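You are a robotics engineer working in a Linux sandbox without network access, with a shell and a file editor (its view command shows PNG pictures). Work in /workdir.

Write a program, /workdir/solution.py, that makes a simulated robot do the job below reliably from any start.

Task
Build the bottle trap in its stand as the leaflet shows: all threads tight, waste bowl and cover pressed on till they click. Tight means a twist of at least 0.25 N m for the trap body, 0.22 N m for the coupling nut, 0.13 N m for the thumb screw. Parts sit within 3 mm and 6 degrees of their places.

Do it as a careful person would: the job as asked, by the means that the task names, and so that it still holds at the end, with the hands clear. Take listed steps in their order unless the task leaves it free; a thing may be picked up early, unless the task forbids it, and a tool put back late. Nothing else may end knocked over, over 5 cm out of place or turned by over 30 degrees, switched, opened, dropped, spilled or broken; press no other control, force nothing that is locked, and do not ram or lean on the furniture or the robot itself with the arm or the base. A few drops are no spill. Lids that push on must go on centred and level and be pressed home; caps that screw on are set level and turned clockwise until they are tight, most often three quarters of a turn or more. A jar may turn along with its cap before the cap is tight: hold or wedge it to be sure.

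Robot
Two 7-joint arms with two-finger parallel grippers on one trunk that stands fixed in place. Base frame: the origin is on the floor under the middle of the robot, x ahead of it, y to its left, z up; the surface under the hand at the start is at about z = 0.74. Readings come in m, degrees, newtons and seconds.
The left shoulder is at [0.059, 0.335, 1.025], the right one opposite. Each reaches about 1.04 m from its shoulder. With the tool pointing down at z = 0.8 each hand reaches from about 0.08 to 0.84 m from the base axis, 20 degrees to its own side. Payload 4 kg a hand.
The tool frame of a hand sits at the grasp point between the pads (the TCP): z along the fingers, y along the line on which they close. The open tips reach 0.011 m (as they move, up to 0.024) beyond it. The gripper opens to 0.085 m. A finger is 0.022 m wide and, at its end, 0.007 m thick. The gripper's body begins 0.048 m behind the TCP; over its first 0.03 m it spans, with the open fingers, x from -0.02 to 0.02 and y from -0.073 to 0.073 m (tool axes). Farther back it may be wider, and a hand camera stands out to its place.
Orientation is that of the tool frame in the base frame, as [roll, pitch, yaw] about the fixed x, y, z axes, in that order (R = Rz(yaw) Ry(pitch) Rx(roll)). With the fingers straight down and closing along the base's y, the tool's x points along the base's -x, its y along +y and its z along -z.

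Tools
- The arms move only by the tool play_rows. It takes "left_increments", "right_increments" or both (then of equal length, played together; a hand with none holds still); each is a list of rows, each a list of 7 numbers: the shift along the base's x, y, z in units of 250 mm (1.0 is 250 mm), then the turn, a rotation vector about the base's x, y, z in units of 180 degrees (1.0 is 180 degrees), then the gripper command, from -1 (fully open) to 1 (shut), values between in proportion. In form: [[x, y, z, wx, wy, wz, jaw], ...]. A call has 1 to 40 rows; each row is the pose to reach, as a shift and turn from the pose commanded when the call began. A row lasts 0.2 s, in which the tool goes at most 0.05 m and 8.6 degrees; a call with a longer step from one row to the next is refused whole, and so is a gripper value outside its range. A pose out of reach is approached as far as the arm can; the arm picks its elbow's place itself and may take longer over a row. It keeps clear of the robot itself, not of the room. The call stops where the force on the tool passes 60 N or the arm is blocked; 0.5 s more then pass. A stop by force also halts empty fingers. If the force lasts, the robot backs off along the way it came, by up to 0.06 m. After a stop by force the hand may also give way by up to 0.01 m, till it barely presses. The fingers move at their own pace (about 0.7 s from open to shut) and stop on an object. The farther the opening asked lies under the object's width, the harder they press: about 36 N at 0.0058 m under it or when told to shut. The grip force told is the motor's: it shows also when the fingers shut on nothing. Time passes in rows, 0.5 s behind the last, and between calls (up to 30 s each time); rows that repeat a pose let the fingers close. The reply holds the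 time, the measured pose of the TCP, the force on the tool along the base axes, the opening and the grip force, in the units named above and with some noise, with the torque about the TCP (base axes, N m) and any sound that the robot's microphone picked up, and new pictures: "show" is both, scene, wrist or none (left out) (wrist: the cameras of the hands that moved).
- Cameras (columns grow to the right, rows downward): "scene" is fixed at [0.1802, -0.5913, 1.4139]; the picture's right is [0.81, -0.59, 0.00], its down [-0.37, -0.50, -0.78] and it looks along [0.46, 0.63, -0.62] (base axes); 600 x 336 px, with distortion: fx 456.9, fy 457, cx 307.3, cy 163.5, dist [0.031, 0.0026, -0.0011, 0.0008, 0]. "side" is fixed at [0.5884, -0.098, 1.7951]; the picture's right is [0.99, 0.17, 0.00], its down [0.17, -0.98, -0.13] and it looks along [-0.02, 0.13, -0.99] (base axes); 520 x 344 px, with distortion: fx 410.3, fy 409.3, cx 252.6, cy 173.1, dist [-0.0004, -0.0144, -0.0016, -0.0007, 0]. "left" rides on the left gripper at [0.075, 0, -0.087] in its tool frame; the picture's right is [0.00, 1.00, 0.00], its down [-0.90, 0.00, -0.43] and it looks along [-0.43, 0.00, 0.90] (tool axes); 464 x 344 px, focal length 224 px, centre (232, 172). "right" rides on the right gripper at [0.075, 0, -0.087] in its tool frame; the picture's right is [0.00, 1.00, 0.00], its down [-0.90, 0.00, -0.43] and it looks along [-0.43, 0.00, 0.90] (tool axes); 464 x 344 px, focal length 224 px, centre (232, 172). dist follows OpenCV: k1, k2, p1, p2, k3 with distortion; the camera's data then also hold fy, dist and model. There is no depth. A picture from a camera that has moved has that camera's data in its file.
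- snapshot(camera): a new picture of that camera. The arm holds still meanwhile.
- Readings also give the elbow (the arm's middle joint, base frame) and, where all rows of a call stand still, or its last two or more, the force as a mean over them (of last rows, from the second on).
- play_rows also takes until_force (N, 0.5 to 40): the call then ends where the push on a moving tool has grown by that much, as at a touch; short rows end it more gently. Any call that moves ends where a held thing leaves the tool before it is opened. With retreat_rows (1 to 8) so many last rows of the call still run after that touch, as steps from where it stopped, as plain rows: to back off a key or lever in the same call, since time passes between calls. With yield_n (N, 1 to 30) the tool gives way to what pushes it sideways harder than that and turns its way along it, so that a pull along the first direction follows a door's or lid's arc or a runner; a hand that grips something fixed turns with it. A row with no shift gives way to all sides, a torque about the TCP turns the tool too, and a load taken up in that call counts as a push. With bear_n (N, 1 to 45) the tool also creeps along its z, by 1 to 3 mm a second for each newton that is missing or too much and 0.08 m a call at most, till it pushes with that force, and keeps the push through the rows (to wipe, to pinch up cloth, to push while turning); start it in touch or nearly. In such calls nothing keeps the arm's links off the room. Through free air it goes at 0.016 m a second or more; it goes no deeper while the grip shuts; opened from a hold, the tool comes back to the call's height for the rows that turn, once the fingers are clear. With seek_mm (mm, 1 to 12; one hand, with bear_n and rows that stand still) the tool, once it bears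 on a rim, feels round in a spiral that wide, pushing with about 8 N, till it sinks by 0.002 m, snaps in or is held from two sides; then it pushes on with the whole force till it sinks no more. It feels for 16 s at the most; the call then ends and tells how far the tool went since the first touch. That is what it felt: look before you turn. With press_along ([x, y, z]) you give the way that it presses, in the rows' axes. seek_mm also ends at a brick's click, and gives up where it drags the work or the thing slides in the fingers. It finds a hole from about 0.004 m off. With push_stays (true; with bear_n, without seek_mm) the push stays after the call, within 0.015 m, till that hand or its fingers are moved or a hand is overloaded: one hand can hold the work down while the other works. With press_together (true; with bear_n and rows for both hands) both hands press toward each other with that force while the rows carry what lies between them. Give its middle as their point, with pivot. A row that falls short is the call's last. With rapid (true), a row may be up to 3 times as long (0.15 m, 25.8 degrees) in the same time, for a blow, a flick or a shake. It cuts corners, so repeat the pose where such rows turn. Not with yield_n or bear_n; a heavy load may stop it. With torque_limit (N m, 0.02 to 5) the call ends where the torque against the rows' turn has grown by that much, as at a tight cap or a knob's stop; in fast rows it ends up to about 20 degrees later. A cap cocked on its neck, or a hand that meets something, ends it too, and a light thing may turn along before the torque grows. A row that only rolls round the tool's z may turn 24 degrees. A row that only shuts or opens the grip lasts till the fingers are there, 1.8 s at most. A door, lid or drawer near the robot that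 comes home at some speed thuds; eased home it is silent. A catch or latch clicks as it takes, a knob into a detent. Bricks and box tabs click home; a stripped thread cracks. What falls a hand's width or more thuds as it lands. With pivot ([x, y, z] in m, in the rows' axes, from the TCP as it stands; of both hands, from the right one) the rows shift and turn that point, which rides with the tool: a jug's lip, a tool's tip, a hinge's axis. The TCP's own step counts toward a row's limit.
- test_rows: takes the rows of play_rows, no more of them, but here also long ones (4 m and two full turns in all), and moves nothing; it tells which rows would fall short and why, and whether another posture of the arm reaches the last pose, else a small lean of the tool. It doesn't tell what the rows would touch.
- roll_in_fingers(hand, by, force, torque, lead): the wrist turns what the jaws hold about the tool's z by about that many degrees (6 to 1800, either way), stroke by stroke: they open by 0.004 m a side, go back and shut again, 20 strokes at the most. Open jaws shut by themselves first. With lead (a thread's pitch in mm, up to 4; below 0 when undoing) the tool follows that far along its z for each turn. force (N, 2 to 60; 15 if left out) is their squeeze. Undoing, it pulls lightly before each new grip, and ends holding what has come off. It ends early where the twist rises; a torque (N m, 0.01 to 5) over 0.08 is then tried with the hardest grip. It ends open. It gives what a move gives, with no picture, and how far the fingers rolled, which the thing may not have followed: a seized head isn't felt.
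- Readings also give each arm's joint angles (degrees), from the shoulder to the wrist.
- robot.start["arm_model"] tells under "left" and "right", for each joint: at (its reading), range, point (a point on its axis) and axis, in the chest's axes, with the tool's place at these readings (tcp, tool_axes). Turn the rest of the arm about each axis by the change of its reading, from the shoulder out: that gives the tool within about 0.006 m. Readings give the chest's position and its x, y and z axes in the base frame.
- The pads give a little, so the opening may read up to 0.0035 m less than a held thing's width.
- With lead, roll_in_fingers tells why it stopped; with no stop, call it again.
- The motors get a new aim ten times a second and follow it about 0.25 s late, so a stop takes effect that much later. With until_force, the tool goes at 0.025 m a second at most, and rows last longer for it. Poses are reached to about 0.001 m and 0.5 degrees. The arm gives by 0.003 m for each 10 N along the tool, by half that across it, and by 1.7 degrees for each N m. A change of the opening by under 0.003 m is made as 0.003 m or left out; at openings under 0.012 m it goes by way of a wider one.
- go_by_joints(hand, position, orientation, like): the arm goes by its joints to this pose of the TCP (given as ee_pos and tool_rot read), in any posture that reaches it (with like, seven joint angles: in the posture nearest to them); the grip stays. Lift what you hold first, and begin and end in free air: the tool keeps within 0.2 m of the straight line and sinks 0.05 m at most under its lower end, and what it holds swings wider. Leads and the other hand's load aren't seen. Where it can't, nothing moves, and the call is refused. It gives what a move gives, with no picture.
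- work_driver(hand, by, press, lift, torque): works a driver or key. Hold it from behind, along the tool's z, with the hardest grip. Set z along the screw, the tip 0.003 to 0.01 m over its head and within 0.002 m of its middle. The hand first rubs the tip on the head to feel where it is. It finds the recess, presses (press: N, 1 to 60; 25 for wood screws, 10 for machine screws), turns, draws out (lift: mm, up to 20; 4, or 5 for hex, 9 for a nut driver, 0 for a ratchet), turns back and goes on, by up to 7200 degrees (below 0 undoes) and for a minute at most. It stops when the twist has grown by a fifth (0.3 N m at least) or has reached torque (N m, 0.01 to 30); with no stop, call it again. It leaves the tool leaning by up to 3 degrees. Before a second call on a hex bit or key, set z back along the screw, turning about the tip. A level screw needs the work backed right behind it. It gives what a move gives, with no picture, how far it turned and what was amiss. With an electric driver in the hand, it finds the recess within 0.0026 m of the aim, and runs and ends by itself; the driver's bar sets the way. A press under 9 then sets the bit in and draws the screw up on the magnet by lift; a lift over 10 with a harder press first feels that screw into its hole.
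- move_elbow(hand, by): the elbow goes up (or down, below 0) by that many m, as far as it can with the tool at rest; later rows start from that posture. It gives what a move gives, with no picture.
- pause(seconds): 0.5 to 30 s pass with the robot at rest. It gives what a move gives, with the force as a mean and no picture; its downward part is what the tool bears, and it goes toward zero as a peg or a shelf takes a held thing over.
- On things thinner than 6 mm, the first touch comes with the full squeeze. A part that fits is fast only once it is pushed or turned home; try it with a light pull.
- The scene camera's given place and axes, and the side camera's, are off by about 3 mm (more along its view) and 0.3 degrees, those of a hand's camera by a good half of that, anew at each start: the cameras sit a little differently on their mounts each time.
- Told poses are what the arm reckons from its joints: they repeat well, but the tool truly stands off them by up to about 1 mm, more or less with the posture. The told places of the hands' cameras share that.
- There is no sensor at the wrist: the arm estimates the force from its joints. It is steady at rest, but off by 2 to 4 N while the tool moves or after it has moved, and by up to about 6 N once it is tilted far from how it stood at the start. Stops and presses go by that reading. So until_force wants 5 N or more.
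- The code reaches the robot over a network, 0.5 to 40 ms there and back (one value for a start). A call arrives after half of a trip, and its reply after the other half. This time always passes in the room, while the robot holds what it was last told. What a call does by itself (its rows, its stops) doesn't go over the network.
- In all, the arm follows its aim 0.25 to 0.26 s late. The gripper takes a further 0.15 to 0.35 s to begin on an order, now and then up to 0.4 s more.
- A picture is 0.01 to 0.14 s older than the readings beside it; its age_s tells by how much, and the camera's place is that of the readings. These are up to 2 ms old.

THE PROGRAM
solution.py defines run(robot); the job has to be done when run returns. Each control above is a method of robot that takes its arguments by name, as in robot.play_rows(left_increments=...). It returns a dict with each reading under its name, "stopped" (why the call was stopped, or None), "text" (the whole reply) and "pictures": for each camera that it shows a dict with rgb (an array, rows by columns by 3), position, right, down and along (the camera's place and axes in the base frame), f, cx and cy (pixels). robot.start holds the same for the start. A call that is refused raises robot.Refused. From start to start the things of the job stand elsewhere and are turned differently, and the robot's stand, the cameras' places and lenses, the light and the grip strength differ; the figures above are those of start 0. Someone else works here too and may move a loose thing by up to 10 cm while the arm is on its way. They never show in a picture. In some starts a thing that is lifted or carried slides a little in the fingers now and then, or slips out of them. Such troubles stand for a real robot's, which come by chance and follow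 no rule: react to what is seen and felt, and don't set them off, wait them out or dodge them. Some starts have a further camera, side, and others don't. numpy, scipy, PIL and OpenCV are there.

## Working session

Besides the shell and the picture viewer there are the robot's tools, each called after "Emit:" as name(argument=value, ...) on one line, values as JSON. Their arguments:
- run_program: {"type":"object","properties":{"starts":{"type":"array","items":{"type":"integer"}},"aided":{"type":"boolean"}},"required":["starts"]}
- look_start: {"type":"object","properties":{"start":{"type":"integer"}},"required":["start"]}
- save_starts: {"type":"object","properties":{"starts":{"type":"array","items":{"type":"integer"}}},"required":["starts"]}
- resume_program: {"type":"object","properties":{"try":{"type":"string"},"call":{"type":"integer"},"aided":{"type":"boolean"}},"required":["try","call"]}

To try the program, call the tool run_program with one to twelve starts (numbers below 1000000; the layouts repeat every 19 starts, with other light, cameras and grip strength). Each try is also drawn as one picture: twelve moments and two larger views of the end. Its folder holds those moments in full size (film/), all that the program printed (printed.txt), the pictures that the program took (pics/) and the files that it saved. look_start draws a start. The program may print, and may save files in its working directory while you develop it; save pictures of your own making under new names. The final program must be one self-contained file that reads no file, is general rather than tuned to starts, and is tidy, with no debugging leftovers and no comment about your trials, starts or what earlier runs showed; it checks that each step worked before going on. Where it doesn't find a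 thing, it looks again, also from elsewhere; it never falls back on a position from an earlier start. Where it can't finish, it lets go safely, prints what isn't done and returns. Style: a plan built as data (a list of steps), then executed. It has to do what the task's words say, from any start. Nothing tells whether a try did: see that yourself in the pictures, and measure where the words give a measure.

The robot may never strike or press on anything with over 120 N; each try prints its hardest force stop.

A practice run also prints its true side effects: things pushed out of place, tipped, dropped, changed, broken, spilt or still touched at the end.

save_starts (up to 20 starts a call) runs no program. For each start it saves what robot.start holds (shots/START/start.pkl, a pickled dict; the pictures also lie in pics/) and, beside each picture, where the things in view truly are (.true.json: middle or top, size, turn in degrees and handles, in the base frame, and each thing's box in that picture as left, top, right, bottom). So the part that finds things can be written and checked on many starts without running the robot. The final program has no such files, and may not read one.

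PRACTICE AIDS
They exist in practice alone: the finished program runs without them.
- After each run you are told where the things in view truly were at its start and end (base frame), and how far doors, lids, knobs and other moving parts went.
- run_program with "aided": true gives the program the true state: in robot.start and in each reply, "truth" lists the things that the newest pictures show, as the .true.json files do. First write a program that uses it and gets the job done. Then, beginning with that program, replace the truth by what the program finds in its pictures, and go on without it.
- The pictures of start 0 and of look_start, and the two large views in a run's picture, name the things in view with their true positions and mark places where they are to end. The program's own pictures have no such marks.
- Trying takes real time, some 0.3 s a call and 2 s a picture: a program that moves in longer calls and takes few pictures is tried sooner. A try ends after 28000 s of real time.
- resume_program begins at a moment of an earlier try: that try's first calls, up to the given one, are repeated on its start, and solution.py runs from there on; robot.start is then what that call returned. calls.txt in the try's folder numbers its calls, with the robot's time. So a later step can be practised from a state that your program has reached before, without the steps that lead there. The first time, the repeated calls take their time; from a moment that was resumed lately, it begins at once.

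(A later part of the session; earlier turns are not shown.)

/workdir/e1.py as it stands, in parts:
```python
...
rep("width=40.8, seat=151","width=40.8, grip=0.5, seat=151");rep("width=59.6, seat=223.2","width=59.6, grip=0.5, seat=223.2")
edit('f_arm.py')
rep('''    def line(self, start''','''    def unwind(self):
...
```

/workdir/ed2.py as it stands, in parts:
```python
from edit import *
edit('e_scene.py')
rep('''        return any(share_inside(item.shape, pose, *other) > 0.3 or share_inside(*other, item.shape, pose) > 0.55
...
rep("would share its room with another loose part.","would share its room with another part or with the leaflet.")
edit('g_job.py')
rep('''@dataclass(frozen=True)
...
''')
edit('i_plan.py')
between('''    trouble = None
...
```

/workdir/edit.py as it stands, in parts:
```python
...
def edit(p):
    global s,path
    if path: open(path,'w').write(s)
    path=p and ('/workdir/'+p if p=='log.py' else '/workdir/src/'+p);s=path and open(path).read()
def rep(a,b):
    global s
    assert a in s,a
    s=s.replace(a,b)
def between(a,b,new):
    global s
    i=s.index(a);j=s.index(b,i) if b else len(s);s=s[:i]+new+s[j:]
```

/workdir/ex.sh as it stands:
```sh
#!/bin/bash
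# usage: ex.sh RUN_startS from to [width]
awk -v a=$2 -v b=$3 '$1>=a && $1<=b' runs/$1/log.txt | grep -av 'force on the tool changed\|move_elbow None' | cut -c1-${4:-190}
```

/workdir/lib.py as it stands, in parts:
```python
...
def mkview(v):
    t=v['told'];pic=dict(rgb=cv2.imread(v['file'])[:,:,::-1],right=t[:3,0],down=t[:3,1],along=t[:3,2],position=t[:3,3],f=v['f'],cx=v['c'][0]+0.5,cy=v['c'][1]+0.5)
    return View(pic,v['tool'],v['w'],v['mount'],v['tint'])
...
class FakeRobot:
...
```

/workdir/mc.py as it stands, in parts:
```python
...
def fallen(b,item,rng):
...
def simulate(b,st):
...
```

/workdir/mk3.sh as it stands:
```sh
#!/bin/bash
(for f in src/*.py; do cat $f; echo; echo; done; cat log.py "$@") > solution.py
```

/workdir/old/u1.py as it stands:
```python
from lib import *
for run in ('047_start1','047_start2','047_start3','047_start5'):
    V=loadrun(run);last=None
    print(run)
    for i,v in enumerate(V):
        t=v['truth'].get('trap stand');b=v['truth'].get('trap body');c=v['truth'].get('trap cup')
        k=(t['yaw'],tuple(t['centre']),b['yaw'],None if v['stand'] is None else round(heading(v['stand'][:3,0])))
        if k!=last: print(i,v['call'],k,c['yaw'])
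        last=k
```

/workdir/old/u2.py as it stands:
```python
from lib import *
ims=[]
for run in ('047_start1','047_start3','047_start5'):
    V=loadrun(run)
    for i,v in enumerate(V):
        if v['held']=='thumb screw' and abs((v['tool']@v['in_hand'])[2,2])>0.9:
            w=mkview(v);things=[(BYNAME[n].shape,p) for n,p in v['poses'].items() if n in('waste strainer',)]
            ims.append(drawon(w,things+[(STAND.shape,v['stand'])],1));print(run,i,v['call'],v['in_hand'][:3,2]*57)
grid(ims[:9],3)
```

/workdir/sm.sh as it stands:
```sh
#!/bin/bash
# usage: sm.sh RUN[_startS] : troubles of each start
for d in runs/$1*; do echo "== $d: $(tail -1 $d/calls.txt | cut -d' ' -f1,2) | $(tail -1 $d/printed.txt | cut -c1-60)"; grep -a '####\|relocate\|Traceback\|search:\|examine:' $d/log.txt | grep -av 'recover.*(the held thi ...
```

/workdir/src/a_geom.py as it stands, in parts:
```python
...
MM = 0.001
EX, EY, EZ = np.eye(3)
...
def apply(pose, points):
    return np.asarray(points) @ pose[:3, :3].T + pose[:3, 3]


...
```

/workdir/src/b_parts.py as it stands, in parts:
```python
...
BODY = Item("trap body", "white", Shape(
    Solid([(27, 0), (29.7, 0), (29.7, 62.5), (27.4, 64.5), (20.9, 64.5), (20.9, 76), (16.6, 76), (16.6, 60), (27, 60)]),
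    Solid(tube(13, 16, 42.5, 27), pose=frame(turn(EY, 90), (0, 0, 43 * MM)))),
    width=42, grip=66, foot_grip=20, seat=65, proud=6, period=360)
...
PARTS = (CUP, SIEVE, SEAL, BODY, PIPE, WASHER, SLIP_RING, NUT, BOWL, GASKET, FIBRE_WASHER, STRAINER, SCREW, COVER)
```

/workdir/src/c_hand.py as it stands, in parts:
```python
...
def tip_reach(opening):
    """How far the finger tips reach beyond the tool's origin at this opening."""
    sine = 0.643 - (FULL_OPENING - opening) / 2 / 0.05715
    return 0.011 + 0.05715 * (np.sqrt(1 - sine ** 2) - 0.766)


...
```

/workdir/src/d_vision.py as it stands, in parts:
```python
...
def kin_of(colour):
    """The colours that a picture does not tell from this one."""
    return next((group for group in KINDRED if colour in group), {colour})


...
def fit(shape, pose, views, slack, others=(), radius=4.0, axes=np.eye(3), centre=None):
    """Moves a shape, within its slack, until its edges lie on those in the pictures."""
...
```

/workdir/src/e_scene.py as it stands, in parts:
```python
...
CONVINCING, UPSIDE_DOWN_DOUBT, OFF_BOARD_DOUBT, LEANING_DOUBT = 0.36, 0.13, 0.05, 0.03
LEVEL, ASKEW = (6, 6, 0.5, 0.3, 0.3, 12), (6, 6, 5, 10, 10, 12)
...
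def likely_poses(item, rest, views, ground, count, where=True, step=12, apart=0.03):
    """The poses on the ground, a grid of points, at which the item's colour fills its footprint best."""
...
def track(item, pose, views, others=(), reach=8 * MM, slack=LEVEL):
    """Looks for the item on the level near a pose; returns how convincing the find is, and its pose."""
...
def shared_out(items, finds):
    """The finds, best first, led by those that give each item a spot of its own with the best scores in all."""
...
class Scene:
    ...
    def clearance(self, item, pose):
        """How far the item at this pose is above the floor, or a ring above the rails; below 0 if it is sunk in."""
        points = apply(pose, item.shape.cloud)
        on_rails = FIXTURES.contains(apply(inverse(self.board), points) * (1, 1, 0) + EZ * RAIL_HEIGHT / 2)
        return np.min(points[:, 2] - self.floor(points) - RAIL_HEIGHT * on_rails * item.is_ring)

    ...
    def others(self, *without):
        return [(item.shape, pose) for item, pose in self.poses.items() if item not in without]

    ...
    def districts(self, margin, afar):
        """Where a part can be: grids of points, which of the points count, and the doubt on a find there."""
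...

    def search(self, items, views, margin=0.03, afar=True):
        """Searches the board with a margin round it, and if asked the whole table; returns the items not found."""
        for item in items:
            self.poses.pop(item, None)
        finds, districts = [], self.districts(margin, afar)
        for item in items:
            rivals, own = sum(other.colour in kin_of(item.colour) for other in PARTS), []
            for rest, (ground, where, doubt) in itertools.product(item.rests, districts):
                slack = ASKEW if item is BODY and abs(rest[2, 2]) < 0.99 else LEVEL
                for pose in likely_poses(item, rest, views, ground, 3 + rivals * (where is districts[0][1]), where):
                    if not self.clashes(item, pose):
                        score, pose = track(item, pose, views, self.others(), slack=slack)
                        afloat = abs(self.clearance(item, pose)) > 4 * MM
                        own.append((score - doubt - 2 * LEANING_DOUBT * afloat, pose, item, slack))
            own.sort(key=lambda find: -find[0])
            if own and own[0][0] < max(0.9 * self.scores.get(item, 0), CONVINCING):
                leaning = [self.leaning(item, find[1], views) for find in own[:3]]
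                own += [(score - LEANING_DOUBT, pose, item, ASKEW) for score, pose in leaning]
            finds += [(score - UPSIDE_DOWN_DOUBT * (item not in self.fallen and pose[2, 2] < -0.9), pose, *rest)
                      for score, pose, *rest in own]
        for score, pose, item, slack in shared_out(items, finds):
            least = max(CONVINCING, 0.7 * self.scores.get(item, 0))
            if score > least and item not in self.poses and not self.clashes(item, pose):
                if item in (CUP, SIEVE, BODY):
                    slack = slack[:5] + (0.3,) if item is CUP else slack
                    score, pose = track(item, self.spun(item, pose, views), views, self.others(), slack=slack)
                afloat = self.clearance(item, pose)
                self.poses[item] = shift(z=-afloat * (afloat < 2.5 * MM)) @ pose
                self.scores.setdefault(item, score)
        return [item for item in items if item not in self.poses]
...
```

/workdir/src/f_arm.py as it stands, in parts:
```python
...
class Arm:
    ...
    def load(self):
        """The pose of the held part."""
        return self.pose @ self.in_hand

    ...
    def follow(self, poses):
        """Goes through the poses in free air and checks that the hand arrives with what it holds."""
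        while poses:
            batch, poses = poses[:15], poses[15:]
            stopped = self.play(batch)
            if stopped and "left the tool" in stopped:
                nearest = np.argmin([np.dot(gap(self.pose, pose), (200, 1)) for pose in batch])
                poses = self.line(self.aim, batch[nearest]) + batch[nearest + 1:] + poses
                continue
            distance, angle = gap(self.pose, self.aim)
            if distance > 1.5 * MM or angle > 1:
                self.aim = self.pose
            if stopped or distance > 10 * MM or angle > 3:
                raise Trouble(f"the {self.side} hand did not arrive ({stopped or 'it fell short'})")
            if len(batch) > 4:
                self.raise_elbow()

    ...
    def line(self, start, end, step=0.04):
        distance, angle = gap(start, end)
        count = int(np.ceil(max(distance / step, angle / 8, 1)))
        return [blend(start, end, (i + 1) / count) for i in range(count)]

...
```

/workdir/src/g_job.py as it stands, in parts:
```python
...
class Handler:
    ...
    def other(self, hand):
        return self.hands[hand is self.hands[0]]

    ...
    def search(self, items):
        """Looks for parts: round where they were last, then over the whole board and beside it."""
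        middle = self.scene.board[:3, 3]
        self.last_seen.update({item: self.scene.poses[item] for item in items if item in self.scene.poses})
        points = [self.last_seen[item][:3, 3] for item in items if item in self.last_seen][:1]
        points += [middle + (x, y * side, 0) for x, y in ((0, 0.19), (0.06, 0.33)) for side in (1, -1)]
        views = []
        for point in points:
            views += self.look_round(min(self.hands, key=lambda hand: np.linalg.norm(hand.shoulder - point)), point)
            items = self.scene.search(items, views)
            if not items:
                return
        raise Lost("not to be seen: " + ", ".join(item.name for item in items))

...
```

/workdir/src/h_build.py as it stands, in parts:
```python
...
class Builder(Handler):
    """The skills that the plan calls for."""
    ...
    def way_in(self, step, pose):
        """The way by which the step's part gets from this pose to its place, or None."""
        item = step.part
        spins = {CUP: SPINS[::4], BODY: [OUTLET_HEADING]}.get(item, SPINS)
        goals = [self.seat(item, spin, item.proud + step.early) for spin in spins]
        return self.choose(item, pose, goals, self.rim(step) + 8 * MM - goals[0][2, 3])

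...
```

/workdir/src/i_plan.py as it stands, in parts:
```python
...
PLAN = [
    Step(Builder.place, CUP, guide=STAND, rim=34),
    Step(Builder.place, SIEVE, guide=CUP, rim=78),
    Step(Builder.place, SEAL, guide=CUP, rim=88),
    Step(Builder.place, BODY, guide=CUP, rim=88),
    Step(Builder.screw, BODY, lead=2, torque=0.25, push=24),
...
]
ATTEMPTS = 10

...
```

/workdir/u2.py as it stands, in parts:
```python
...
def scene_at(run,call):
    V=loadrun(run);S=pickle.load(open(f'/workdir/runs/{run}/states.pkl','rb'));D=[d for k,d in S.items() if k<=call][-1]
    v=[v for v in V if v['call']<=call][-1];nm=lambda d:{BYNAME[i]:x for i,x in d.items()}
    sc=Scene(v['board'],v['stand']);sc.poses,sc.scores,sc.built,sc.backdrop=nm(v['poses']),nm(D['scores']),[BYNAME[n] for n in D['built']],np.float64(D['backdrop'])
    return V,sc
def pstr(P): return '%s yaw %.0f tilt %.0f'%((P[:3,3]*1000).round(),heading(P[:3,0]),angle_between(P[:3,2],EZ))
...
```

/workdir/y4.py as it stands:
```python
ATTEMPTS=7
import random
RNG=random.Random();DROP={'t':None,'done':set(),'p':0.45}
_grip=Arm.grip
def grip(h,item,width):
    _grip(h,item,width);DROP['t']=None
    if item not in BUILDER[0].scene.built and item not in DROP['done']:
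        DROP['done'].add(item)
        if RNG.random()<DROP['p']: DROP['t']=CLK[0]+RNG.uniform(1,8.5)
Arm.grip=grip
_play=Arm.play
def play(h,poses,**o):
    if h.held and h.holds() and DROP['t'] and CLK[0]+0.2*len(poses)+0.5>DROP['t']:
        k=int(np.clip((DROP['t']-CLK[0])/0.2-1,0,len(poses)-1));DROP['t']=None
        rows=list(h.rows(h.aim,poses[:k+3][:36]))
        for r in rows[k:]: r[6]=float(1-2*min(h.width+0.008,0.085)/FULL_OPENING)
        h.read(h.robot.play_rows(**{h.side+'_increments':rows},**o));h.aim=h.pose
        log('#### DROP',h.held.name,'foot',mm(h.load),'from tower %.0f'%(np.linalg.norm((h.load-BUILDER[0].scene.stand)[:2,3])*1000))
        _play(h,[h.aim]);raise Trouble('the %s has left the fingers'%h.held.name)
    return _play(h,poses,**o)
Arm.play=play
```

```bash
cd /workdir && awk 'NR%5==0' /tmp/mem.txt | cut -c1-140; N=100 W=150 ./sm.sh 063 | grep -v "examine: True\|relocate\|cup seal does not\|examine: False 0.[5-9]"
```

```text
05:16 Mem: 3984 3151 622 13 452 833 | 338 338 337 335 335 335 334 313 309 308 23 20 14
05:21 Mem: 3984 3389 360 13 476 595 | 380 345 344 344 343 342 341 341 340 340 24 20 15
05:26 Mem: 3984 3388 325 13 515 595 | 381 345 345 345 343 343 342 342 341 341 24 20 15
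05:31 Mem: 3984 2810 873 13 548 1174 | 381 346 345 345 344 343 342 341 21 20 15 15 15
05:36 Mem: 3984 2809 1001 13 423 1175 | 381 346 345 345 344 343 343 341 22 20 15 15 15
05:41 Mem: 3984 1878 1967 13 389 2106 | 381 344 343 343 341 21 20 15 15 15 15 15 4
== runs/063_start57: 1165 1527.8 | The bottle trap is built.
796 search: [thumb screw, [ 683.9 -271.4 764.7] yaw -86.2 tilt 90.0, TRUE [ 705. -270.] yaw -87.0 tilt 90 z [0.754, 0.776]]
796 moved: thumb screw
842 search: [thumb screw, [ 556.9 -290.4 764.7] yaw 33.4 tilt 90.0, TRUE [ 544. -272.] yaw 34.0 tilt 90 z [0.752, 0.778]]
== runs/063_start58: 1167 1580.8 | The bottle trap is built.
609 the waste bowl has left the fingers
626 examine: False 0.11/0.75 ABSENT TRUE [ 461. -128.] yaw -91.0 tilt 0 z [0.756, 0.804]
641 search: [waste bowl, [ 459.7 -128.1 756.3] yaw 0.2 tilt 0.0, TRUE [ 461. -128.] yaw -91.0 tilt 0 z [0.756, 0.804]]
== runs/063_start59: 1432 1937.1 | The bottle trap is built.
233 search: [trap body, [618.9 391.7 788. ] yaw -0.8 tilt 91.3, TRUE [637. 352.] yaw -2.0 tilt 90 z [0.741, 0.821]]
273 search: [dip pipe, [573.6 164.7 756.2] yaw 5.3 tilt 0.1, TRUE [573. 165.] yaw -53.0 tilt 0 z [0.756, 0.883]]
319 search: [trap body, [581.2 328.8 756.3] yaw 0.8 tilt 0.1, TRUE [581. 329.] yaw 1.0 tilt 0 z [0.756, 0.832]]
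554 Misplacedthe pipe washer does not sit right
604 the slip ring has left the fingers
621 examine: False 0.05/0.67 ABSENT TRUE [470. 342.] yaw -91.0 tilt 0 z [0.763, 0.768]
633 search: [slip ring, [470.7 342.5 763.2] yaw 0.0 tilt 0.0, TRUE [470. 342.] yaw -91.0 tilt 0 z [0.763, 0.768]]
850 the waste bowl has left the fingers
869 examine: False 0.08/0.75 ABSENT TRUE [463. -79.] yaw -97.0 tilt 0 z [0.756, 0.804]
883 search: [waste bowl, [463.4 -79.2 756.2] yaw -0.6 tilt 0.0, TRUE [463. -79.] yaw -97.0 tilt 0 z [0.756, 0.804]]
== runs/063_start60: 1416 1982.5 | The bottle trap is built.
151 the cup seal has left the fingers
171 examine: False 0.00/0.53 ABSENT TRUE [693. 81.] yaw -91.0 tilt 0 z [0.763, 0.768]
186 search: [cup seal, [693.1 82. 763.2] yaw -0.0 tilt 0.0, TRUE [693. 81.] yaw -91.0 tilt 0 z [0.763, 0.768]]
341 search: [trap body, [551.8 57.6 787.7] yaw -90.3 tilt 90.9, TRUE [512. 37.] yaw -91.0 tilt 90 z [0.741, 0.821]]
387 search: [trap body, [532.9 69.5 756.3] yaw -179.1 tilt 0.1, TRUE [533. 68.] yaw -179.0 tilt 0 z [0.756, 0.832]]
923 Misplacedthe waste gasket does not sit right
1080 search: [thumb screw, [ 499.2 -141.5 764.8] yaw 38.8 tilt 90.0, TRUE [ 485. -124.] yaw 39.0 tilt 90 z [0.754, 0.775]]
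== runs/063_start61: 1348 1964.0 | The bottle trap is built.
71 Refusedrow 1 steps farther than a row can; nothing moved
293 search: [trap body, [501.8 134.8 787.9] yaw -11.7 tilt 91.1, TRUE [513. 93.] yaw -13.0 tilt 90 z [0.741, 0.821]]
313 search: [coupling nut, [594.5 300.2 756.3] yaw 5.9 tilt 0.1, TRUE [595. 300.] yaw -111.0 tilt 0 z [0.756, 0.785]]
313 moved: coupling nut
336 search: [dip pipe, [600.7 171.3 756.3] yaw 0.7 tilt 0.0, TRUE [601. 171.] yaw -90.0 tilt 0 z [0.756, 0.883], coupling nut, [594.5 300. 756.4] yaw 
336 moved: dip pipe, coupling nut
388 search: [trap body, [531.9 67.5 756.3] yaw -179.9 tilt 0.0, TRUE [532. 67.] yaw -180.0 tilt 0 z [0.756, 0.832]]
1040 search: [thumb screw, [ 667.1 -303.4 764.9] yaw 129.9 tilt 90.0, TRUE [ 650. -317.] yaw 128.0 tilt 90 z [0.753, 0.777]]
== runs/063_start62: 1279 1721.1 | The bottle trap is built.
255 search: [trap body, [494.9 -8.7 756.4] yaw 118.7 tilt 0.1, TRUE [495. -7.] yaw 119.0 tilt 0 z [0.756, 0.832]]
941 search: [thumb screw, [ 553.3 -335.8 764.9] yaw 40.0 tilt 90.0, TRUE [ 539. -318.] yaw -139.0 tilt 90 z [0.753, 0.777]]
== runs/063_start63: 950 1315.9 | Stopped: not to be seen: waste gasket. Not done: place the w
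222 search: [trap body, [493.7 171.4 788.7] yaw -70.3 tilt 92.0, TRUE [464. 139.] yaw -71.0 tilt 90 z [0.741, 0.821]]
275 search: [trap body, [446.3 157.5 756.3] yaw 30.7 tilt 0.1, TRUE [448. 156.] yaw 31.0 tilt 0 z [0.756, 0.832]]
772 the waste gasket has left the fingers
789 examine: False 0.02/0.82 ABSENT TRUE [ 462. -232.] yaw -115.0 tilt 154 z [0.754, 0.788]
859 Lostnot to be seen: waste gasket
875 examine: False 0.00/0.82 ABSENT TRUE [ 462. -232.] yaw -115.0 tilt 154 z [0.754, 0.788]
== runs/063_start65: 742 1084.4 | Stopped: not to be seen: slip ring. Not done: place the slip
166 search: [cup seal, [565.6 -12.2 756.4] yaw 0.0 tilt 0.0, TRUE [565. -13.] yaw -55.0 tilt 0 z [0.756, 0.761]]
189 search: [cup seal, [592.9 44.3 756.4] yaw 0.0 tilt 0.0, TRUE [592. 43.] yaw -55.0 tilt 0 z [0.756, 0.761]]
189 moved: cup seal
316 search: [trap body, [645.5 27. 756.4] yaw 89.8 tilt 0.1, TRUE [645. 25.] yaw 90.0 tilt 0 z [0.756, 0.832]]
566 the slip ring has left the fingers
583 examine: False 0.05/0.61 ABSENT TRUE [176. 52.] yaw -56.0 tilt 0 z [0.046, 0.051]
653 Lostnot to be seen: slip ring
669 examine: False 0.07/0.61 ABSENT TRUE [176. 52.] yaw -56.0 tilt 0 z [0.046, 0.051]
== runs/063_start66: 1279 1703.5 | The bottle trap is built.
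438 Misplacedthe pipe washer does not sit right
897 search: [thumb screw, [ 529. -304.8 764.9] yaw 154.2 tilt 90.0, TRUE [ 520. -326.] yaw -25.0 tilt 90 z [0.753, 0.777]]
== runs/063_start67: 1386 1878.1 | The bottle trap is built.
116 search: [hair sieve, [554.8 222.1 756.4] yaw -6.1 tilt 0.2, TRUE [555. 221.] yaw -92.0 tilt 0 z [0.756, 0.805]]
116 moved: hair sieve
184 the cup seal has left the fingers
203 examine: False 0.04/0.53 ABSENT TRUE [701. 186.] yaw -86.0 tilt 13 z [0.753, 0.777]
218 search: [cup seal, [700.5 186.9 763.3] yaw -0.0 tilt 0.1, TRUE [701. 186.] yaw -86.0 tilt 13 z [0.753, 0.777]]
279 examine: False 0.44/0.53 [635.3 52.8 828.7] yaw -136.2 tilt 20.3 TRUE [635. 52.] yaw 144.0 tilt 20 z [0.814, 0.846]
356 search: [trap body, [491.7 176.4 788.5] yaw 4.0 tilt 91.2, TRUE [514. 138.] yaw 3.0 tilt 90 z [0.741, 0.821]]
395 search: [trap body, [492.4 195. 756.3] yaw 1.4 tilt 0.1, TRUE [493. 193.] yaw 2.0 tilt 0 z [0.756, 0.832]]
```

```bash
cd /workdir && ./ex.sh 063_start65 545 570 260; echo; ./ex.sh 063_start63 745 775 260; echo; ./ex.sh 063_start61 58 80 260 | grep -v "^      [a-z]" 
```

```text
 548  777.5      confirm: 0.67/0.61 [561.4 206.9 763.4] yaw -0.0 tilt 0.0 TRUE [561. 206.] yaw -90.0 tilt 0 z [0.763, 0.768]
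 551  780.2      confirm: 0.84/0.61 [560.9 206.2 763.4] yaw -0.0 tilt 0.0 TRUE [561. 206.] yaw -90.0 tilt 0 z [0.763, 0.768]
 564  791.5      grip: r [561.3 206.4 787.4] F[-0.6  0.2  1.2] T[-0.12  0.    0.18] w 40.3 g 34
 566  796.4    ! play_rows stopped in row 14 (right hand): the held thing left the tool; the commanded pose is now the measured one heard: thud
 566  796.4    SHORT r [ 684.9 -143.1  996. ] F[-0.9  1.4 -0.9] T[-0.23 -0.04 -0.01] w 0.0 g 26 near 13 15 [ 687.3 -152.2  996. ] gap [9.42 0.85] posture [  0.71  93.37 -76.36] last [ 687.3 -152.2  993.6] [  0.71  92.89 -76.41] q [  9.5  52.4 -15.3  35.1   6.2
 566  796.4  recover #### Trouble('the slip ring has left the fingers')
 567  797.4    ! pause None heard: thud
 568  798.4    let_go  part [ 684.8 -143.1  972. ] yaw 29.4 tilt 0.3

 747 1022.1  place ==== waste gasket
 747 1022.1    pick waste gasket left pitch 0 w 8 cost 3.9 posture [ 0.63 60.86 33.36] -> [ 0.64 82.37 60.53]
 751 1026.2      confirm: 0.60/0.82 [550.2 -76.9 763.3] yaw -0.0 tilt 0.0 TRUE [551. -79.] yaw -90.0 tilt 0 z [0.763, 0.768]
 754 1029.0      confirm: 0.79/0.82 [550.4 -76.7 763.4] yaw 0.0 tilt 0.0 TRUE [551. -79.] yaw -90.0 tilt 0 z [0.763, 0.768]
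 770 1041.9      grip: l [524.8 -83.6 790.1] F[-0.6 -0.1  2.4] T[ 0.09 -0.02  0.14] w 7.3 g 34
 772 1045.8    ! play_rows stopped in row 11 (left hand): the held thing left the tool; the commanded pose is now the measured one heard: thud
 772 1045.8    SHORT l [ 557.8  105.4 1027.6] F[ 0.7 -0.5  0.6] T[ 0.   -0.03 -0.01] w 0.0 g 25 near 9 11 [ 558.8  105.9 1028.4] gap [1.31 0.34] posture [ 0.64 84.18 65.5 ] last [ 558.8  105.9 1026.4] [ 0.63 83.84 65.5 ] q [ 18.3  34.4 -11.1  62.8   5.9  83.3 
 772 1045.8  recover #### Trouble('the waste gasket has left the fingers')
 774 1047.8    let_go  part [ 583.9  105.5 1001.1] yaw -14.9 tilt 0.2

  68  149.8      grip: r [510.   80.2 821. ] F[-0.5 -1.3  0.5] T[0.14 0.13 0.1 ] w 51.5 g 35
  71  156.1  recover #### Refused('row 1 steps farther than a row can; nothing moved')
  73  158.2    put_away trap cup
  77  165.4      check_held: in hand [-0.  -0.1 64.8] axis [  0.03   0.02 -57.3 ] | [ 513.1 -290.9  903.1] yaw 29.6 tilt 0.3 TRUE [ 514. -290.] yaw -120.0 tilt 0 z [0.903, 0.961]
  79  170.6      feel: True r [ 513.1 -291.2  821. ] F[-0.9 -1.4  0.1] T[ 0.18 -0.01 -0.02] w 51.5 g 36 goal [ 512.9 -291.9  817.2] foot 756.2
  79  170.6      let_go  part [ 513.5 -291.2  756.2] yaw 29.6 tilt 0.3
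```

```bash
cd /workdir && cat u1.py; python u2.py 063_start63 790 805 gasket; python u2.py 063_start63 790 859 gasket; python u1.py 063_start63 790,-806 gasket 1.3 2
```

```text
from lib import *
import sys
run=sys.argv[1];calls=[int(a) for a in sys.argv[2].split(',')];names=sys.argv[3].split(',') if len(sys.argv)>3 else []
V=loadrun(run);ims=[]
for v in V:
    if any(abs(v['call']-c)<=0 for c in calls) or (len(calls)==2 and calls[1]<0 and calls[0]<=v['call']<=-calls[1]):
        w=mkview(v);it=[(BYNAME[n].shape,v['poses'][n]) for n in v['poses'] if any(a in n for a in names)]
        if v['held'] and names: it.append((BYNAME[v['held']].shape,v['tool']@v['in_hand']))
        im=drawon(w,it,scale=float(sys.argv[4]) if len(sys.argv)>4 else 1.4);cv2.putText(im,str(v['call']),(5,20),0,0.7,(0,0,255),2);ims.append(im)
print(len(ims),[v['call'] for v in V if abs(v['call']-calls[0])<60]);grid(ims,min(len(ims),int(sys.argv[5]) if len(sys.argv)>5 else 2))
   0.00 [ 476. -132.  756.] yaw 0 tilt 0
   0.00 [ 472. -162.  756.] yaw 0 tilt 0
   0.00 [ 490. -266.  756.] yaw 0 tilt 0
   0.00 [ 496. -344.  740.] yaw 0 tilt 0
   -0.03 [ 462. -146.  756.] yaw 0 tilt 0
5 views; base score 0.82 1 1s
False TRUE [0.462, -0.232, 0.771] 154 -115.0
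20 views; base score 0.82 1 1s
False TRUE [0.462, -0.232, 0.771] 154 -115.0
5 [751, 754, 781, 785, 789, 792, 795, 798, 802, 805, 808, 811, 815, 819, 822, 825, 829, 835, 838, 841, 845, 849]
```

```bash
cd /workdir && python u1.py 063_start63 819,-829 strainer 1.4 2
```

```text
4 [781, 785, 789, 792, 795, 798, 802, 805, 808, 811, 815, 819, 822, 825, 829, 835, 838, 841, 845, 849, 852, 855, 859, 866, 870, 875, 878]
```

View /workdir/v/a.png

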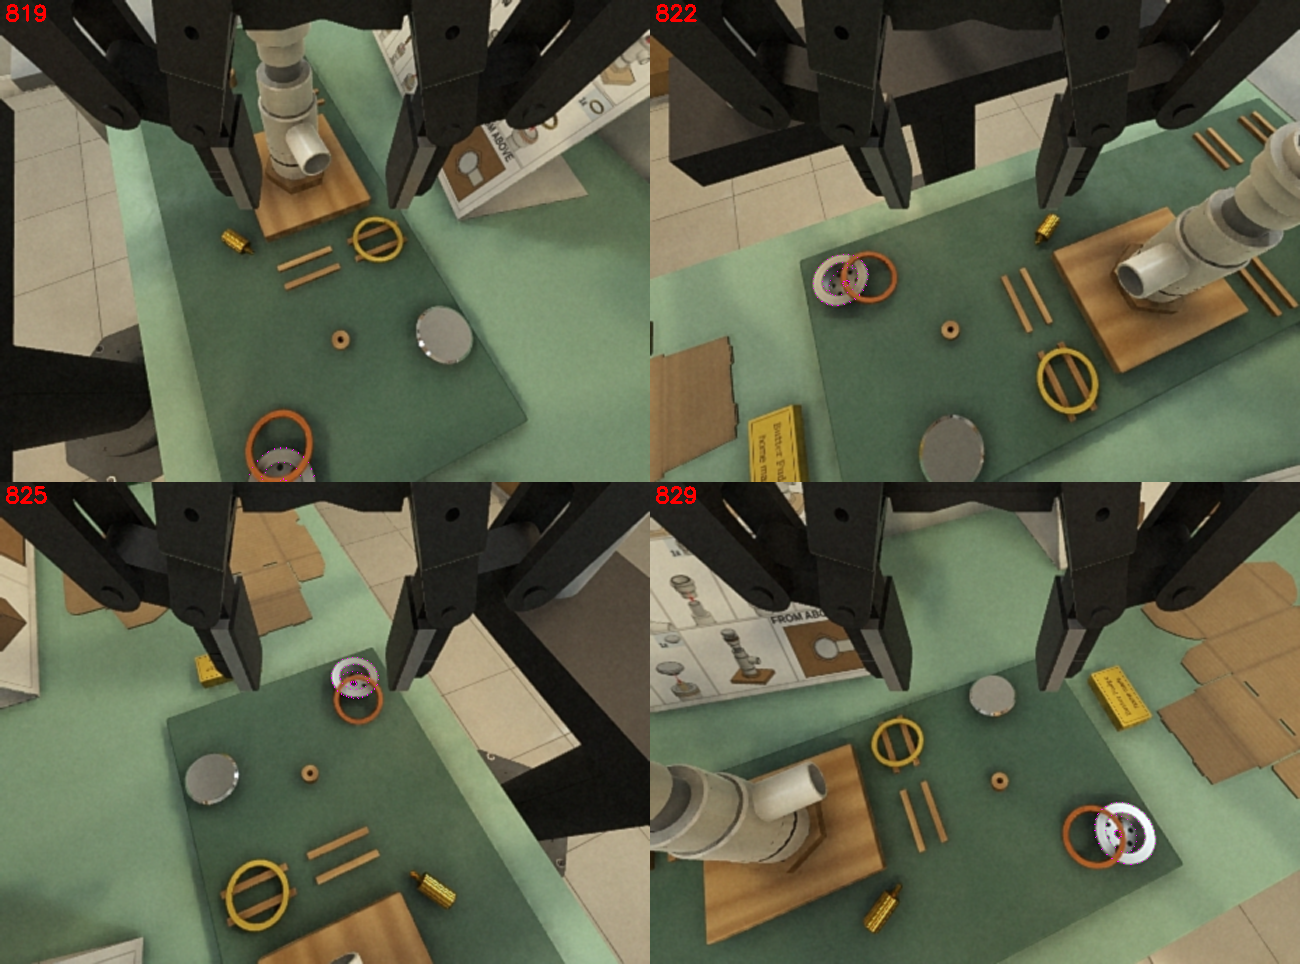

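```bash
cd /workdir && cat > /tmp/e.py <<'EOF'
from edit import *
edit('e_scene.py')
between('''        finds, districts = [], self.districts(margin, afar)
''','''        for score, pose, item, slack in shared_out(items, finds):
''','''        districts = self.districts(margin, afar)
        finds = [find for item in items for find in self.candidates(item, views, districts)]
''')
rep('''    def search(self, items, views, margin=0.03, afar=True):
''','''    def candidates(self, item, views, districts):
        """Where the views may show the item, each time with the score, the pose, the item and the slack for a fit."""
        rivals, free, covered = sum(other.colour in kin_of(item.colour) for other in PARTS), [], []
        for rest, (ground, where, doubt) in itertools.product(item.rests, districts):
            slack = ASKEW if item is BODY and abs(rest[2, 2]) < 0.99 else LEVEL
            for pose in likely_poses(item, rest, views, ground, 3 + rivals * (where is districts[0][1]), where):
                clashes = self.clashes(item, pose)
                if afar_from_home(item) or not clashes:
                    score, pose = track(item, pose, views, self.others() * (not clashes), slack=slack)
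                    afloat = abs(self.clearance(item, pose)) > 4 * MM
                    (covered if clashes else free).append((score - doubt - 2 * LEANING_DOUBT * afloat, pose, slack))
        free, covered = (sorted(finds, key=lambda find: -find[0]) for finds in (free, covered))
        if not free or free[0][0] < max(0.9 * self.scores.get(item, 0), CONVINCING):
            leaning = [self.leaning(item, pose, views) for _, pose, _ in free[:3] + covered[:3]]
            free += [(score - LEANING_DOUBT, pose, ASKEW) for score, pose in leaning]
        return [(score - UPSIDE_DOWN_DOUBT * (item not in self.fallen and pose[2, 2] < -0.9), pose, item, slack)
                for score, pose, slack in free]

    def search(self, items, views, margin=0.03, afar=True):
'''.replace('afar_from_home(item)','item in self.fallen'))
edit('f_arm.py')
rep('''        while poses:
            batch, poses''','''        while poses:
            poses = self.line(self.aim, poses[0], 0.049) + poses[1:]
            batch, poses''')
rep('''                poses = self.line(self.aim, batch[nearest]) + batch[nearest + 1:] + poses
''','''                poses = batch[nearest:] + poses
''')
edit('i_plan.py')
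rep('ATTEMPTS = 10','ATTEMPTS = 14')
edit(None)
EOF
cat edit.py; PYTHONPATH=. python /tmp/e.py; sed -n '/def candidates/,/def map_backdrop/p' src/e_scene.py | tail -24; python u2.py 063_start63 790 829 gasket;
```

```text
s=None;path=None
def edit(p):
    global s,path
    if path: open(path,'w').write(s)
    path=p and ('/workdir/'+p if p=='log.py' else '/workdir/src/'+p);s=path and open(path).read()
def rep(a,b):
    global s
    assert a in s,a
    s=s.replace(a,b)
def between(a,b,new):
    global s
    i=s.index(a);j=s.index(b,i) if b else len(s);s=s[:i]+new+s[j:]
        if not free or free[0][0] < max(0.9 * self.scores.get(item, 0), CONVINCING):
            leaning = [self.leaning(item, pose, views) for _, pose, _ in free[:3] + covered[:3]]
            free += [(score - LEANING_DOUBT, pose, ASKEW) for score, pose in leaning]
        return [(score - UPSIDE_DOWN_DOUBT * (item not in self.fallen and pose[2, 2] < -0.9), pose, item, slack)
                for score, pose, slack in free]

    def search(self, items, views, margin=0.03, afar=True):
        """Searches the board with a margin round it, and if asked the whole table; returns the items not found."""
        for item in items:
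            self.poses.pop(item, None)
        districts = self.districts(margin, afar)
        finds = [find for item in items for find in self.candidates(item, views, districts)]
        for score, pose, item, slack in shared_out(items, finds):
            least = max(CONVINCING, 0.7 * self.scores.get(item, 0))
            if score > least and item not in self.poses and not self.clashes(item, pose):
                if item in (CUP, SIEVE, BODY):
                    slack = slack[:5] + (0.3,) if item is CUP else slack
                    score, pose = track(item, self.spun(item, pose, views), views, self.others(), slack=slack)
                afloat = self.clearance(item, pose)
                self.poses[item] = shift(z=-afloat * (afloat < 2.5 * MM)) @ pose
                self.scores.setdefault(item, score)
        return [item for item in items if item not in self.poses]

    def map_backdrop(self, views):
   0.62 [ 461. -232.  770.] yaw 3 tilt 25
   0.62 [ 461. -232.  770.] yaw 3 tilt 25
   0.15 [544. 603. 766.] yaw 2 tilt 36
   0.07 [666. 606. 755.] yaw -1 tilt 25
   -0.03 [ 368. -530.  740.] yaw 0 tilt 0
12 views; base score 0.82 0 4s
[ 461. -232.  769.] yaw 3 tilt 25 TRUE [0.462, -0.232, 0.771] 154 -115.0
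```

```bash
cd /workdir && cat u4.py; cat > /tmp/e.py <<'EOF'
from edit import *
edit('e_scene.py')
rep('''    def search(self, items, views, margin=0.03, afar=True):
        """Searches the board with a margin round it, and if asked the whole table; returns the items not found."""
''','''    def search(self, items, views, margin=0.03, afar=True, bar=0.7):
        """Searches the board with a margin round it, and if asked the whole table; returns the items not found.

        The bar is how convincing a find has to be, as a share of the item's first one."""
''')
rep("least = max(CONVINCING, 0.7 * self.scores.get(item, 0))","least = max(CONVINCING, bar * self.scores.get(item, 0))")
edit('g_job.py')
rep('''            items = self.scene.search(items, views)
''','''            items = self.scene.search(items, views, bar=0.55 if point is points[-1] else 0.7)
''')
edit(None)
EOF
PYTHONPATH=. python /tmp/e.py
```

```text
from mc import *
from u2 import scene_at,pstr
def case(run,call,name):
    S=pickle.load(open(f'/workdir/runs/{run}/states.pkl','rb'));D=[d for k,d in S.items() if k<=call][-1]
    V=loadrun(run);v=[v for v in V if v['call']>call and name in v['poses']][0]
    b=Builder(FakeRobot(D['start']));b.scene=scene_at(run,v['call'])[1];st=PLAN[D['step']]
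    return b,st
if __name__=='__main__':
    b,st=case(sys.argv[1],int(sys.argv[2]),sys.argv[3]);print(pstr(b.scene.poses[st.part]),'stand',pstr(b.scene.stand));t0=time.time();print(simulate(b,st),time.time()-t0)
```

```bash
cd /workdir && cat mc.py | head -70; cat > u12.py <<'EOF'
from mc import *
from u2 import scene_at,pstr
run,a,b_,name=sys.argv[1],int(sys.argv[2]),int(sys.argv[3]),sys.argv[4];it=[p for p in PARTS if name in p.name][0]
S=pickle.load(open(f'/workdir/runs/{run}/states.pkl','rb'));D=[d for k,d in S.items() if k<=b_][-1]
V,sc=scene_at(run,b_);sc.fallen.add(it);print(sc.search([it],[mkview(v) for v in V if a<=v['call']<=b_]))
b=Builder(FakeRobot(D['start']));b.scene=sc;st=PLAN[D['step']];print(pstr(sc.poses[it]))
w=b.way_in(st,sc.poses[it])
if w: T=sc.poses[it]@w.grasp.tool;print(w.hand.side,w.cost,'tips',apply(T,EZ*tip_reach(w.grasp.width))*1000,'z',T[:3,2],'y',T[:3,1])
print(simulate(b,st))
EOF
python u12.py 063_start63 790 829 gasket
```

```text
from lib import *
import sys
def load_state(run,name):
    S=pickle.load(open(f'/workdir/runs/{run}/states.pkl','rb'))
    for k,D in S.items():
        st=PLAN[D['step']]
        if st.part.name==name and st.skill is Builder.place and name in D['poses']: break
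    else: return None,None
    b=Builder(FakeRobot(D['start']));nm=lambda d:{BYNAME[i]:v for i,v in d.items()}
    sc=b.scene=Scene(D['board'],D['stand']);sc.poses,sc.scores,sc.built,sc.backdrop,b.last_seen=nm(D['poses']),nm(D['scores']),[BYNAME[n] for n in D['built']],np.float64(D['backdrop']),nm(D['last'])
    return b,st
def hmap(sc,*wo):
    h=np.float32(sc.floor(sc.grid));g=h.copy()*0
    for shape,pose in [(FIXTURES,sc.board),(STAND.shape,sc.stand)]+sc.others(*wo):
        p=apply(pose,shape.cloud);np.maximum.at(g,sc.cells(p),p[:,2])
    return np.maximum(h,cv2.morphologyEx(g,cv2.MORPH_CLOSE,np.ones((3,3),np.uint8)))
def fallen(b,item,rng):
    sc=b.scene;H=hmap(sc,item);a=sc.poses[item][:2,3];t=sc.stand[:2,3]
    for _ in range(200):
        xy=a+(t-a)*rng.random()+rng.normal(0,0.05,2)
        rests=item.rests;rest=rests[rng.integers(len(rests))] if item.is_ring or rng.random()<0.35 or len(rests)<3 else rests[1+rng.integers(len(rests)-2)]
        R0=turn(EZ,rng.uniform(0,360))@rest[:3,:3];cl=item.shape.cloud[::2]-item.shape.cloud.mean(0)
        def z(v):
            R=Rotation.from_rotvec([v[0],v[1],0],degrees=True).as_matrix()@R0;p=cl@R.T+(*xy,0)
            return (H[sc.cells(p)]-p[:,2]).max()
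        v=np.zeros(2)
        for stp in (8,4,2,1):
            for _ in range(6):
                c=min([v]+[v+stp*turn(EZ,k)[:2,0] for k in range(0,360,30)],key=z)
                if c is v: break
                v=c
        R=Rotation.from_rotvec([v[0],v[1],0],degrees=True).as_matrix()@R0
        P=frame(R,np.r_[xy,z(v)]-R@item.shape.cloud.mean(0));p=apply(P,item.shape.cloud)
        if (p[:,2]-sc.floor(p)).min()<(8 if np.hypot(*v)<3 else 1.5)*MM and np.hypot(*v)<45 and sc.backdrop[sc.cells(p)].max()==0 and not sc.on_tower(P): return P,np.hypot(*v)
def simulate(b,st):
    ev=[]
    def pick(item,way): ev.append(('pick',item.name,way.hand.side,int(angle_between(way.grasp.tool[:3,2],-EZ)),round(way.grasp.width*1000)));way.hand.held=item;way.hand.in_hand=inverse(way.grasp.tool);way.hand.held_width=way.grasp.width;b.last_seen[item]=b.scene.poses.pop(item)
    def put_down(hand,goal): b.scene.poses[hand.held]=goal;hand.held=None
    def pass_on(g,t,w,gr): t.held,g.held=g.held,None;t.in_hand=inverse(gr);t.held_width=w;ev.append('pass')
    def travel(hand,goal,down=True):
        cur={}
        def feel(g,force=7,step=0):
            if force==12:
                it=st.part;d=(g-cur['p'])[:3,3];P=shift(*unit(d)*SHOVE)@b.scene.poses[it];P=shift(z=-b.scene.clearance(it,P))@P
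                if abs(abs(P[2,2])-0.5)<0.45 and (it is SCREW or abs(P[2,2])>0.75):
                    P=turned_about(P,apply(P,it.shape.middle),turn(unit(np.cross(P[:3,2],EZ)),angle_between(P[:3,2],EZ)-(90 if it is SCREW else 0 if P[2,2]>0 else 180)));P=shift(z=-b.scene.clearance(it,P))@P
                b.scene.poses[it]=P;ev.append('shove')
            cur['p']=g
        hand.feel=feel;hand.move=hand.rise=lambda *a:None
    b.travel=travel;b.park=lambda h:None;b.scene.fallen.add(st.part)
    b.pick,b.put_down,b.search,b.pass_on=pick,put_down,lambda i:None,pass_on
    try: b.fetch(st);return True,ev
    except Trouble as e: return False,ev
RUNS=['058_start0','058_start2','058_start8','058_start10','058_start11','055_start3','055_start4','055_start5','055_start6','055_start9']
if __name__=='__main__':
    names=[p.name for p in PARTS if any(a in p.name for a in sys.argv[1].split(','))] if sys.argv[1]!='all' else [p.name for p in PARTS]
    for name in names:
        out=[];t0=time.time()
        for seed in range(int(sys.argv[2])):
            rng=np.random.default_rng(seed);b,st=load_state(RUNS[seed%len(RUNS)],name)
            if not b: continue
            P,tilt=fallen(b,st.part,rng);b.scene.poses[st.part]=P;t1=time.time()
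            ok,ev=simulate(b,st);out.append((ok,len(ev)))
            if not ok or len(sys.argv)>3: print('  ',name,seed,ok,'lean %.0f'%tilt,'axis %.0f'%angle_between(P[:3,2],EZ),(P[:3,3]*1000).round(),'tower %.0f'%(np.linalg.norm((P-b.scene.stand)[:2,3])*1000),'%.0fs'%(time.time()-t1),[e if isinstance(e,str) else e[1] for e in ev],flush=True)
        o=np.array(out);print(name,'ok %d/%d'%(o[:,0].sum(),len(o)),'picks',np.bincount(o[o[:,0]>0,1]),'%.0fs'%(time.time()-t0),flush=True)
[]
[ 461. -232.  769.] yaw 3 tilt 25
(True, [('pick', 'waste gasket', 'right', 25, 8), ('pick', 'waste gasket', 'right', 0, 8)])
```

```bash
cd /workdir && sed -i 's/^ATTEMPTS=7/ATTEMPTS=8/' y4.py && ./mk3.sh y4.py && pkill -f "seq 1 70"; echo done
```

```text
done
```

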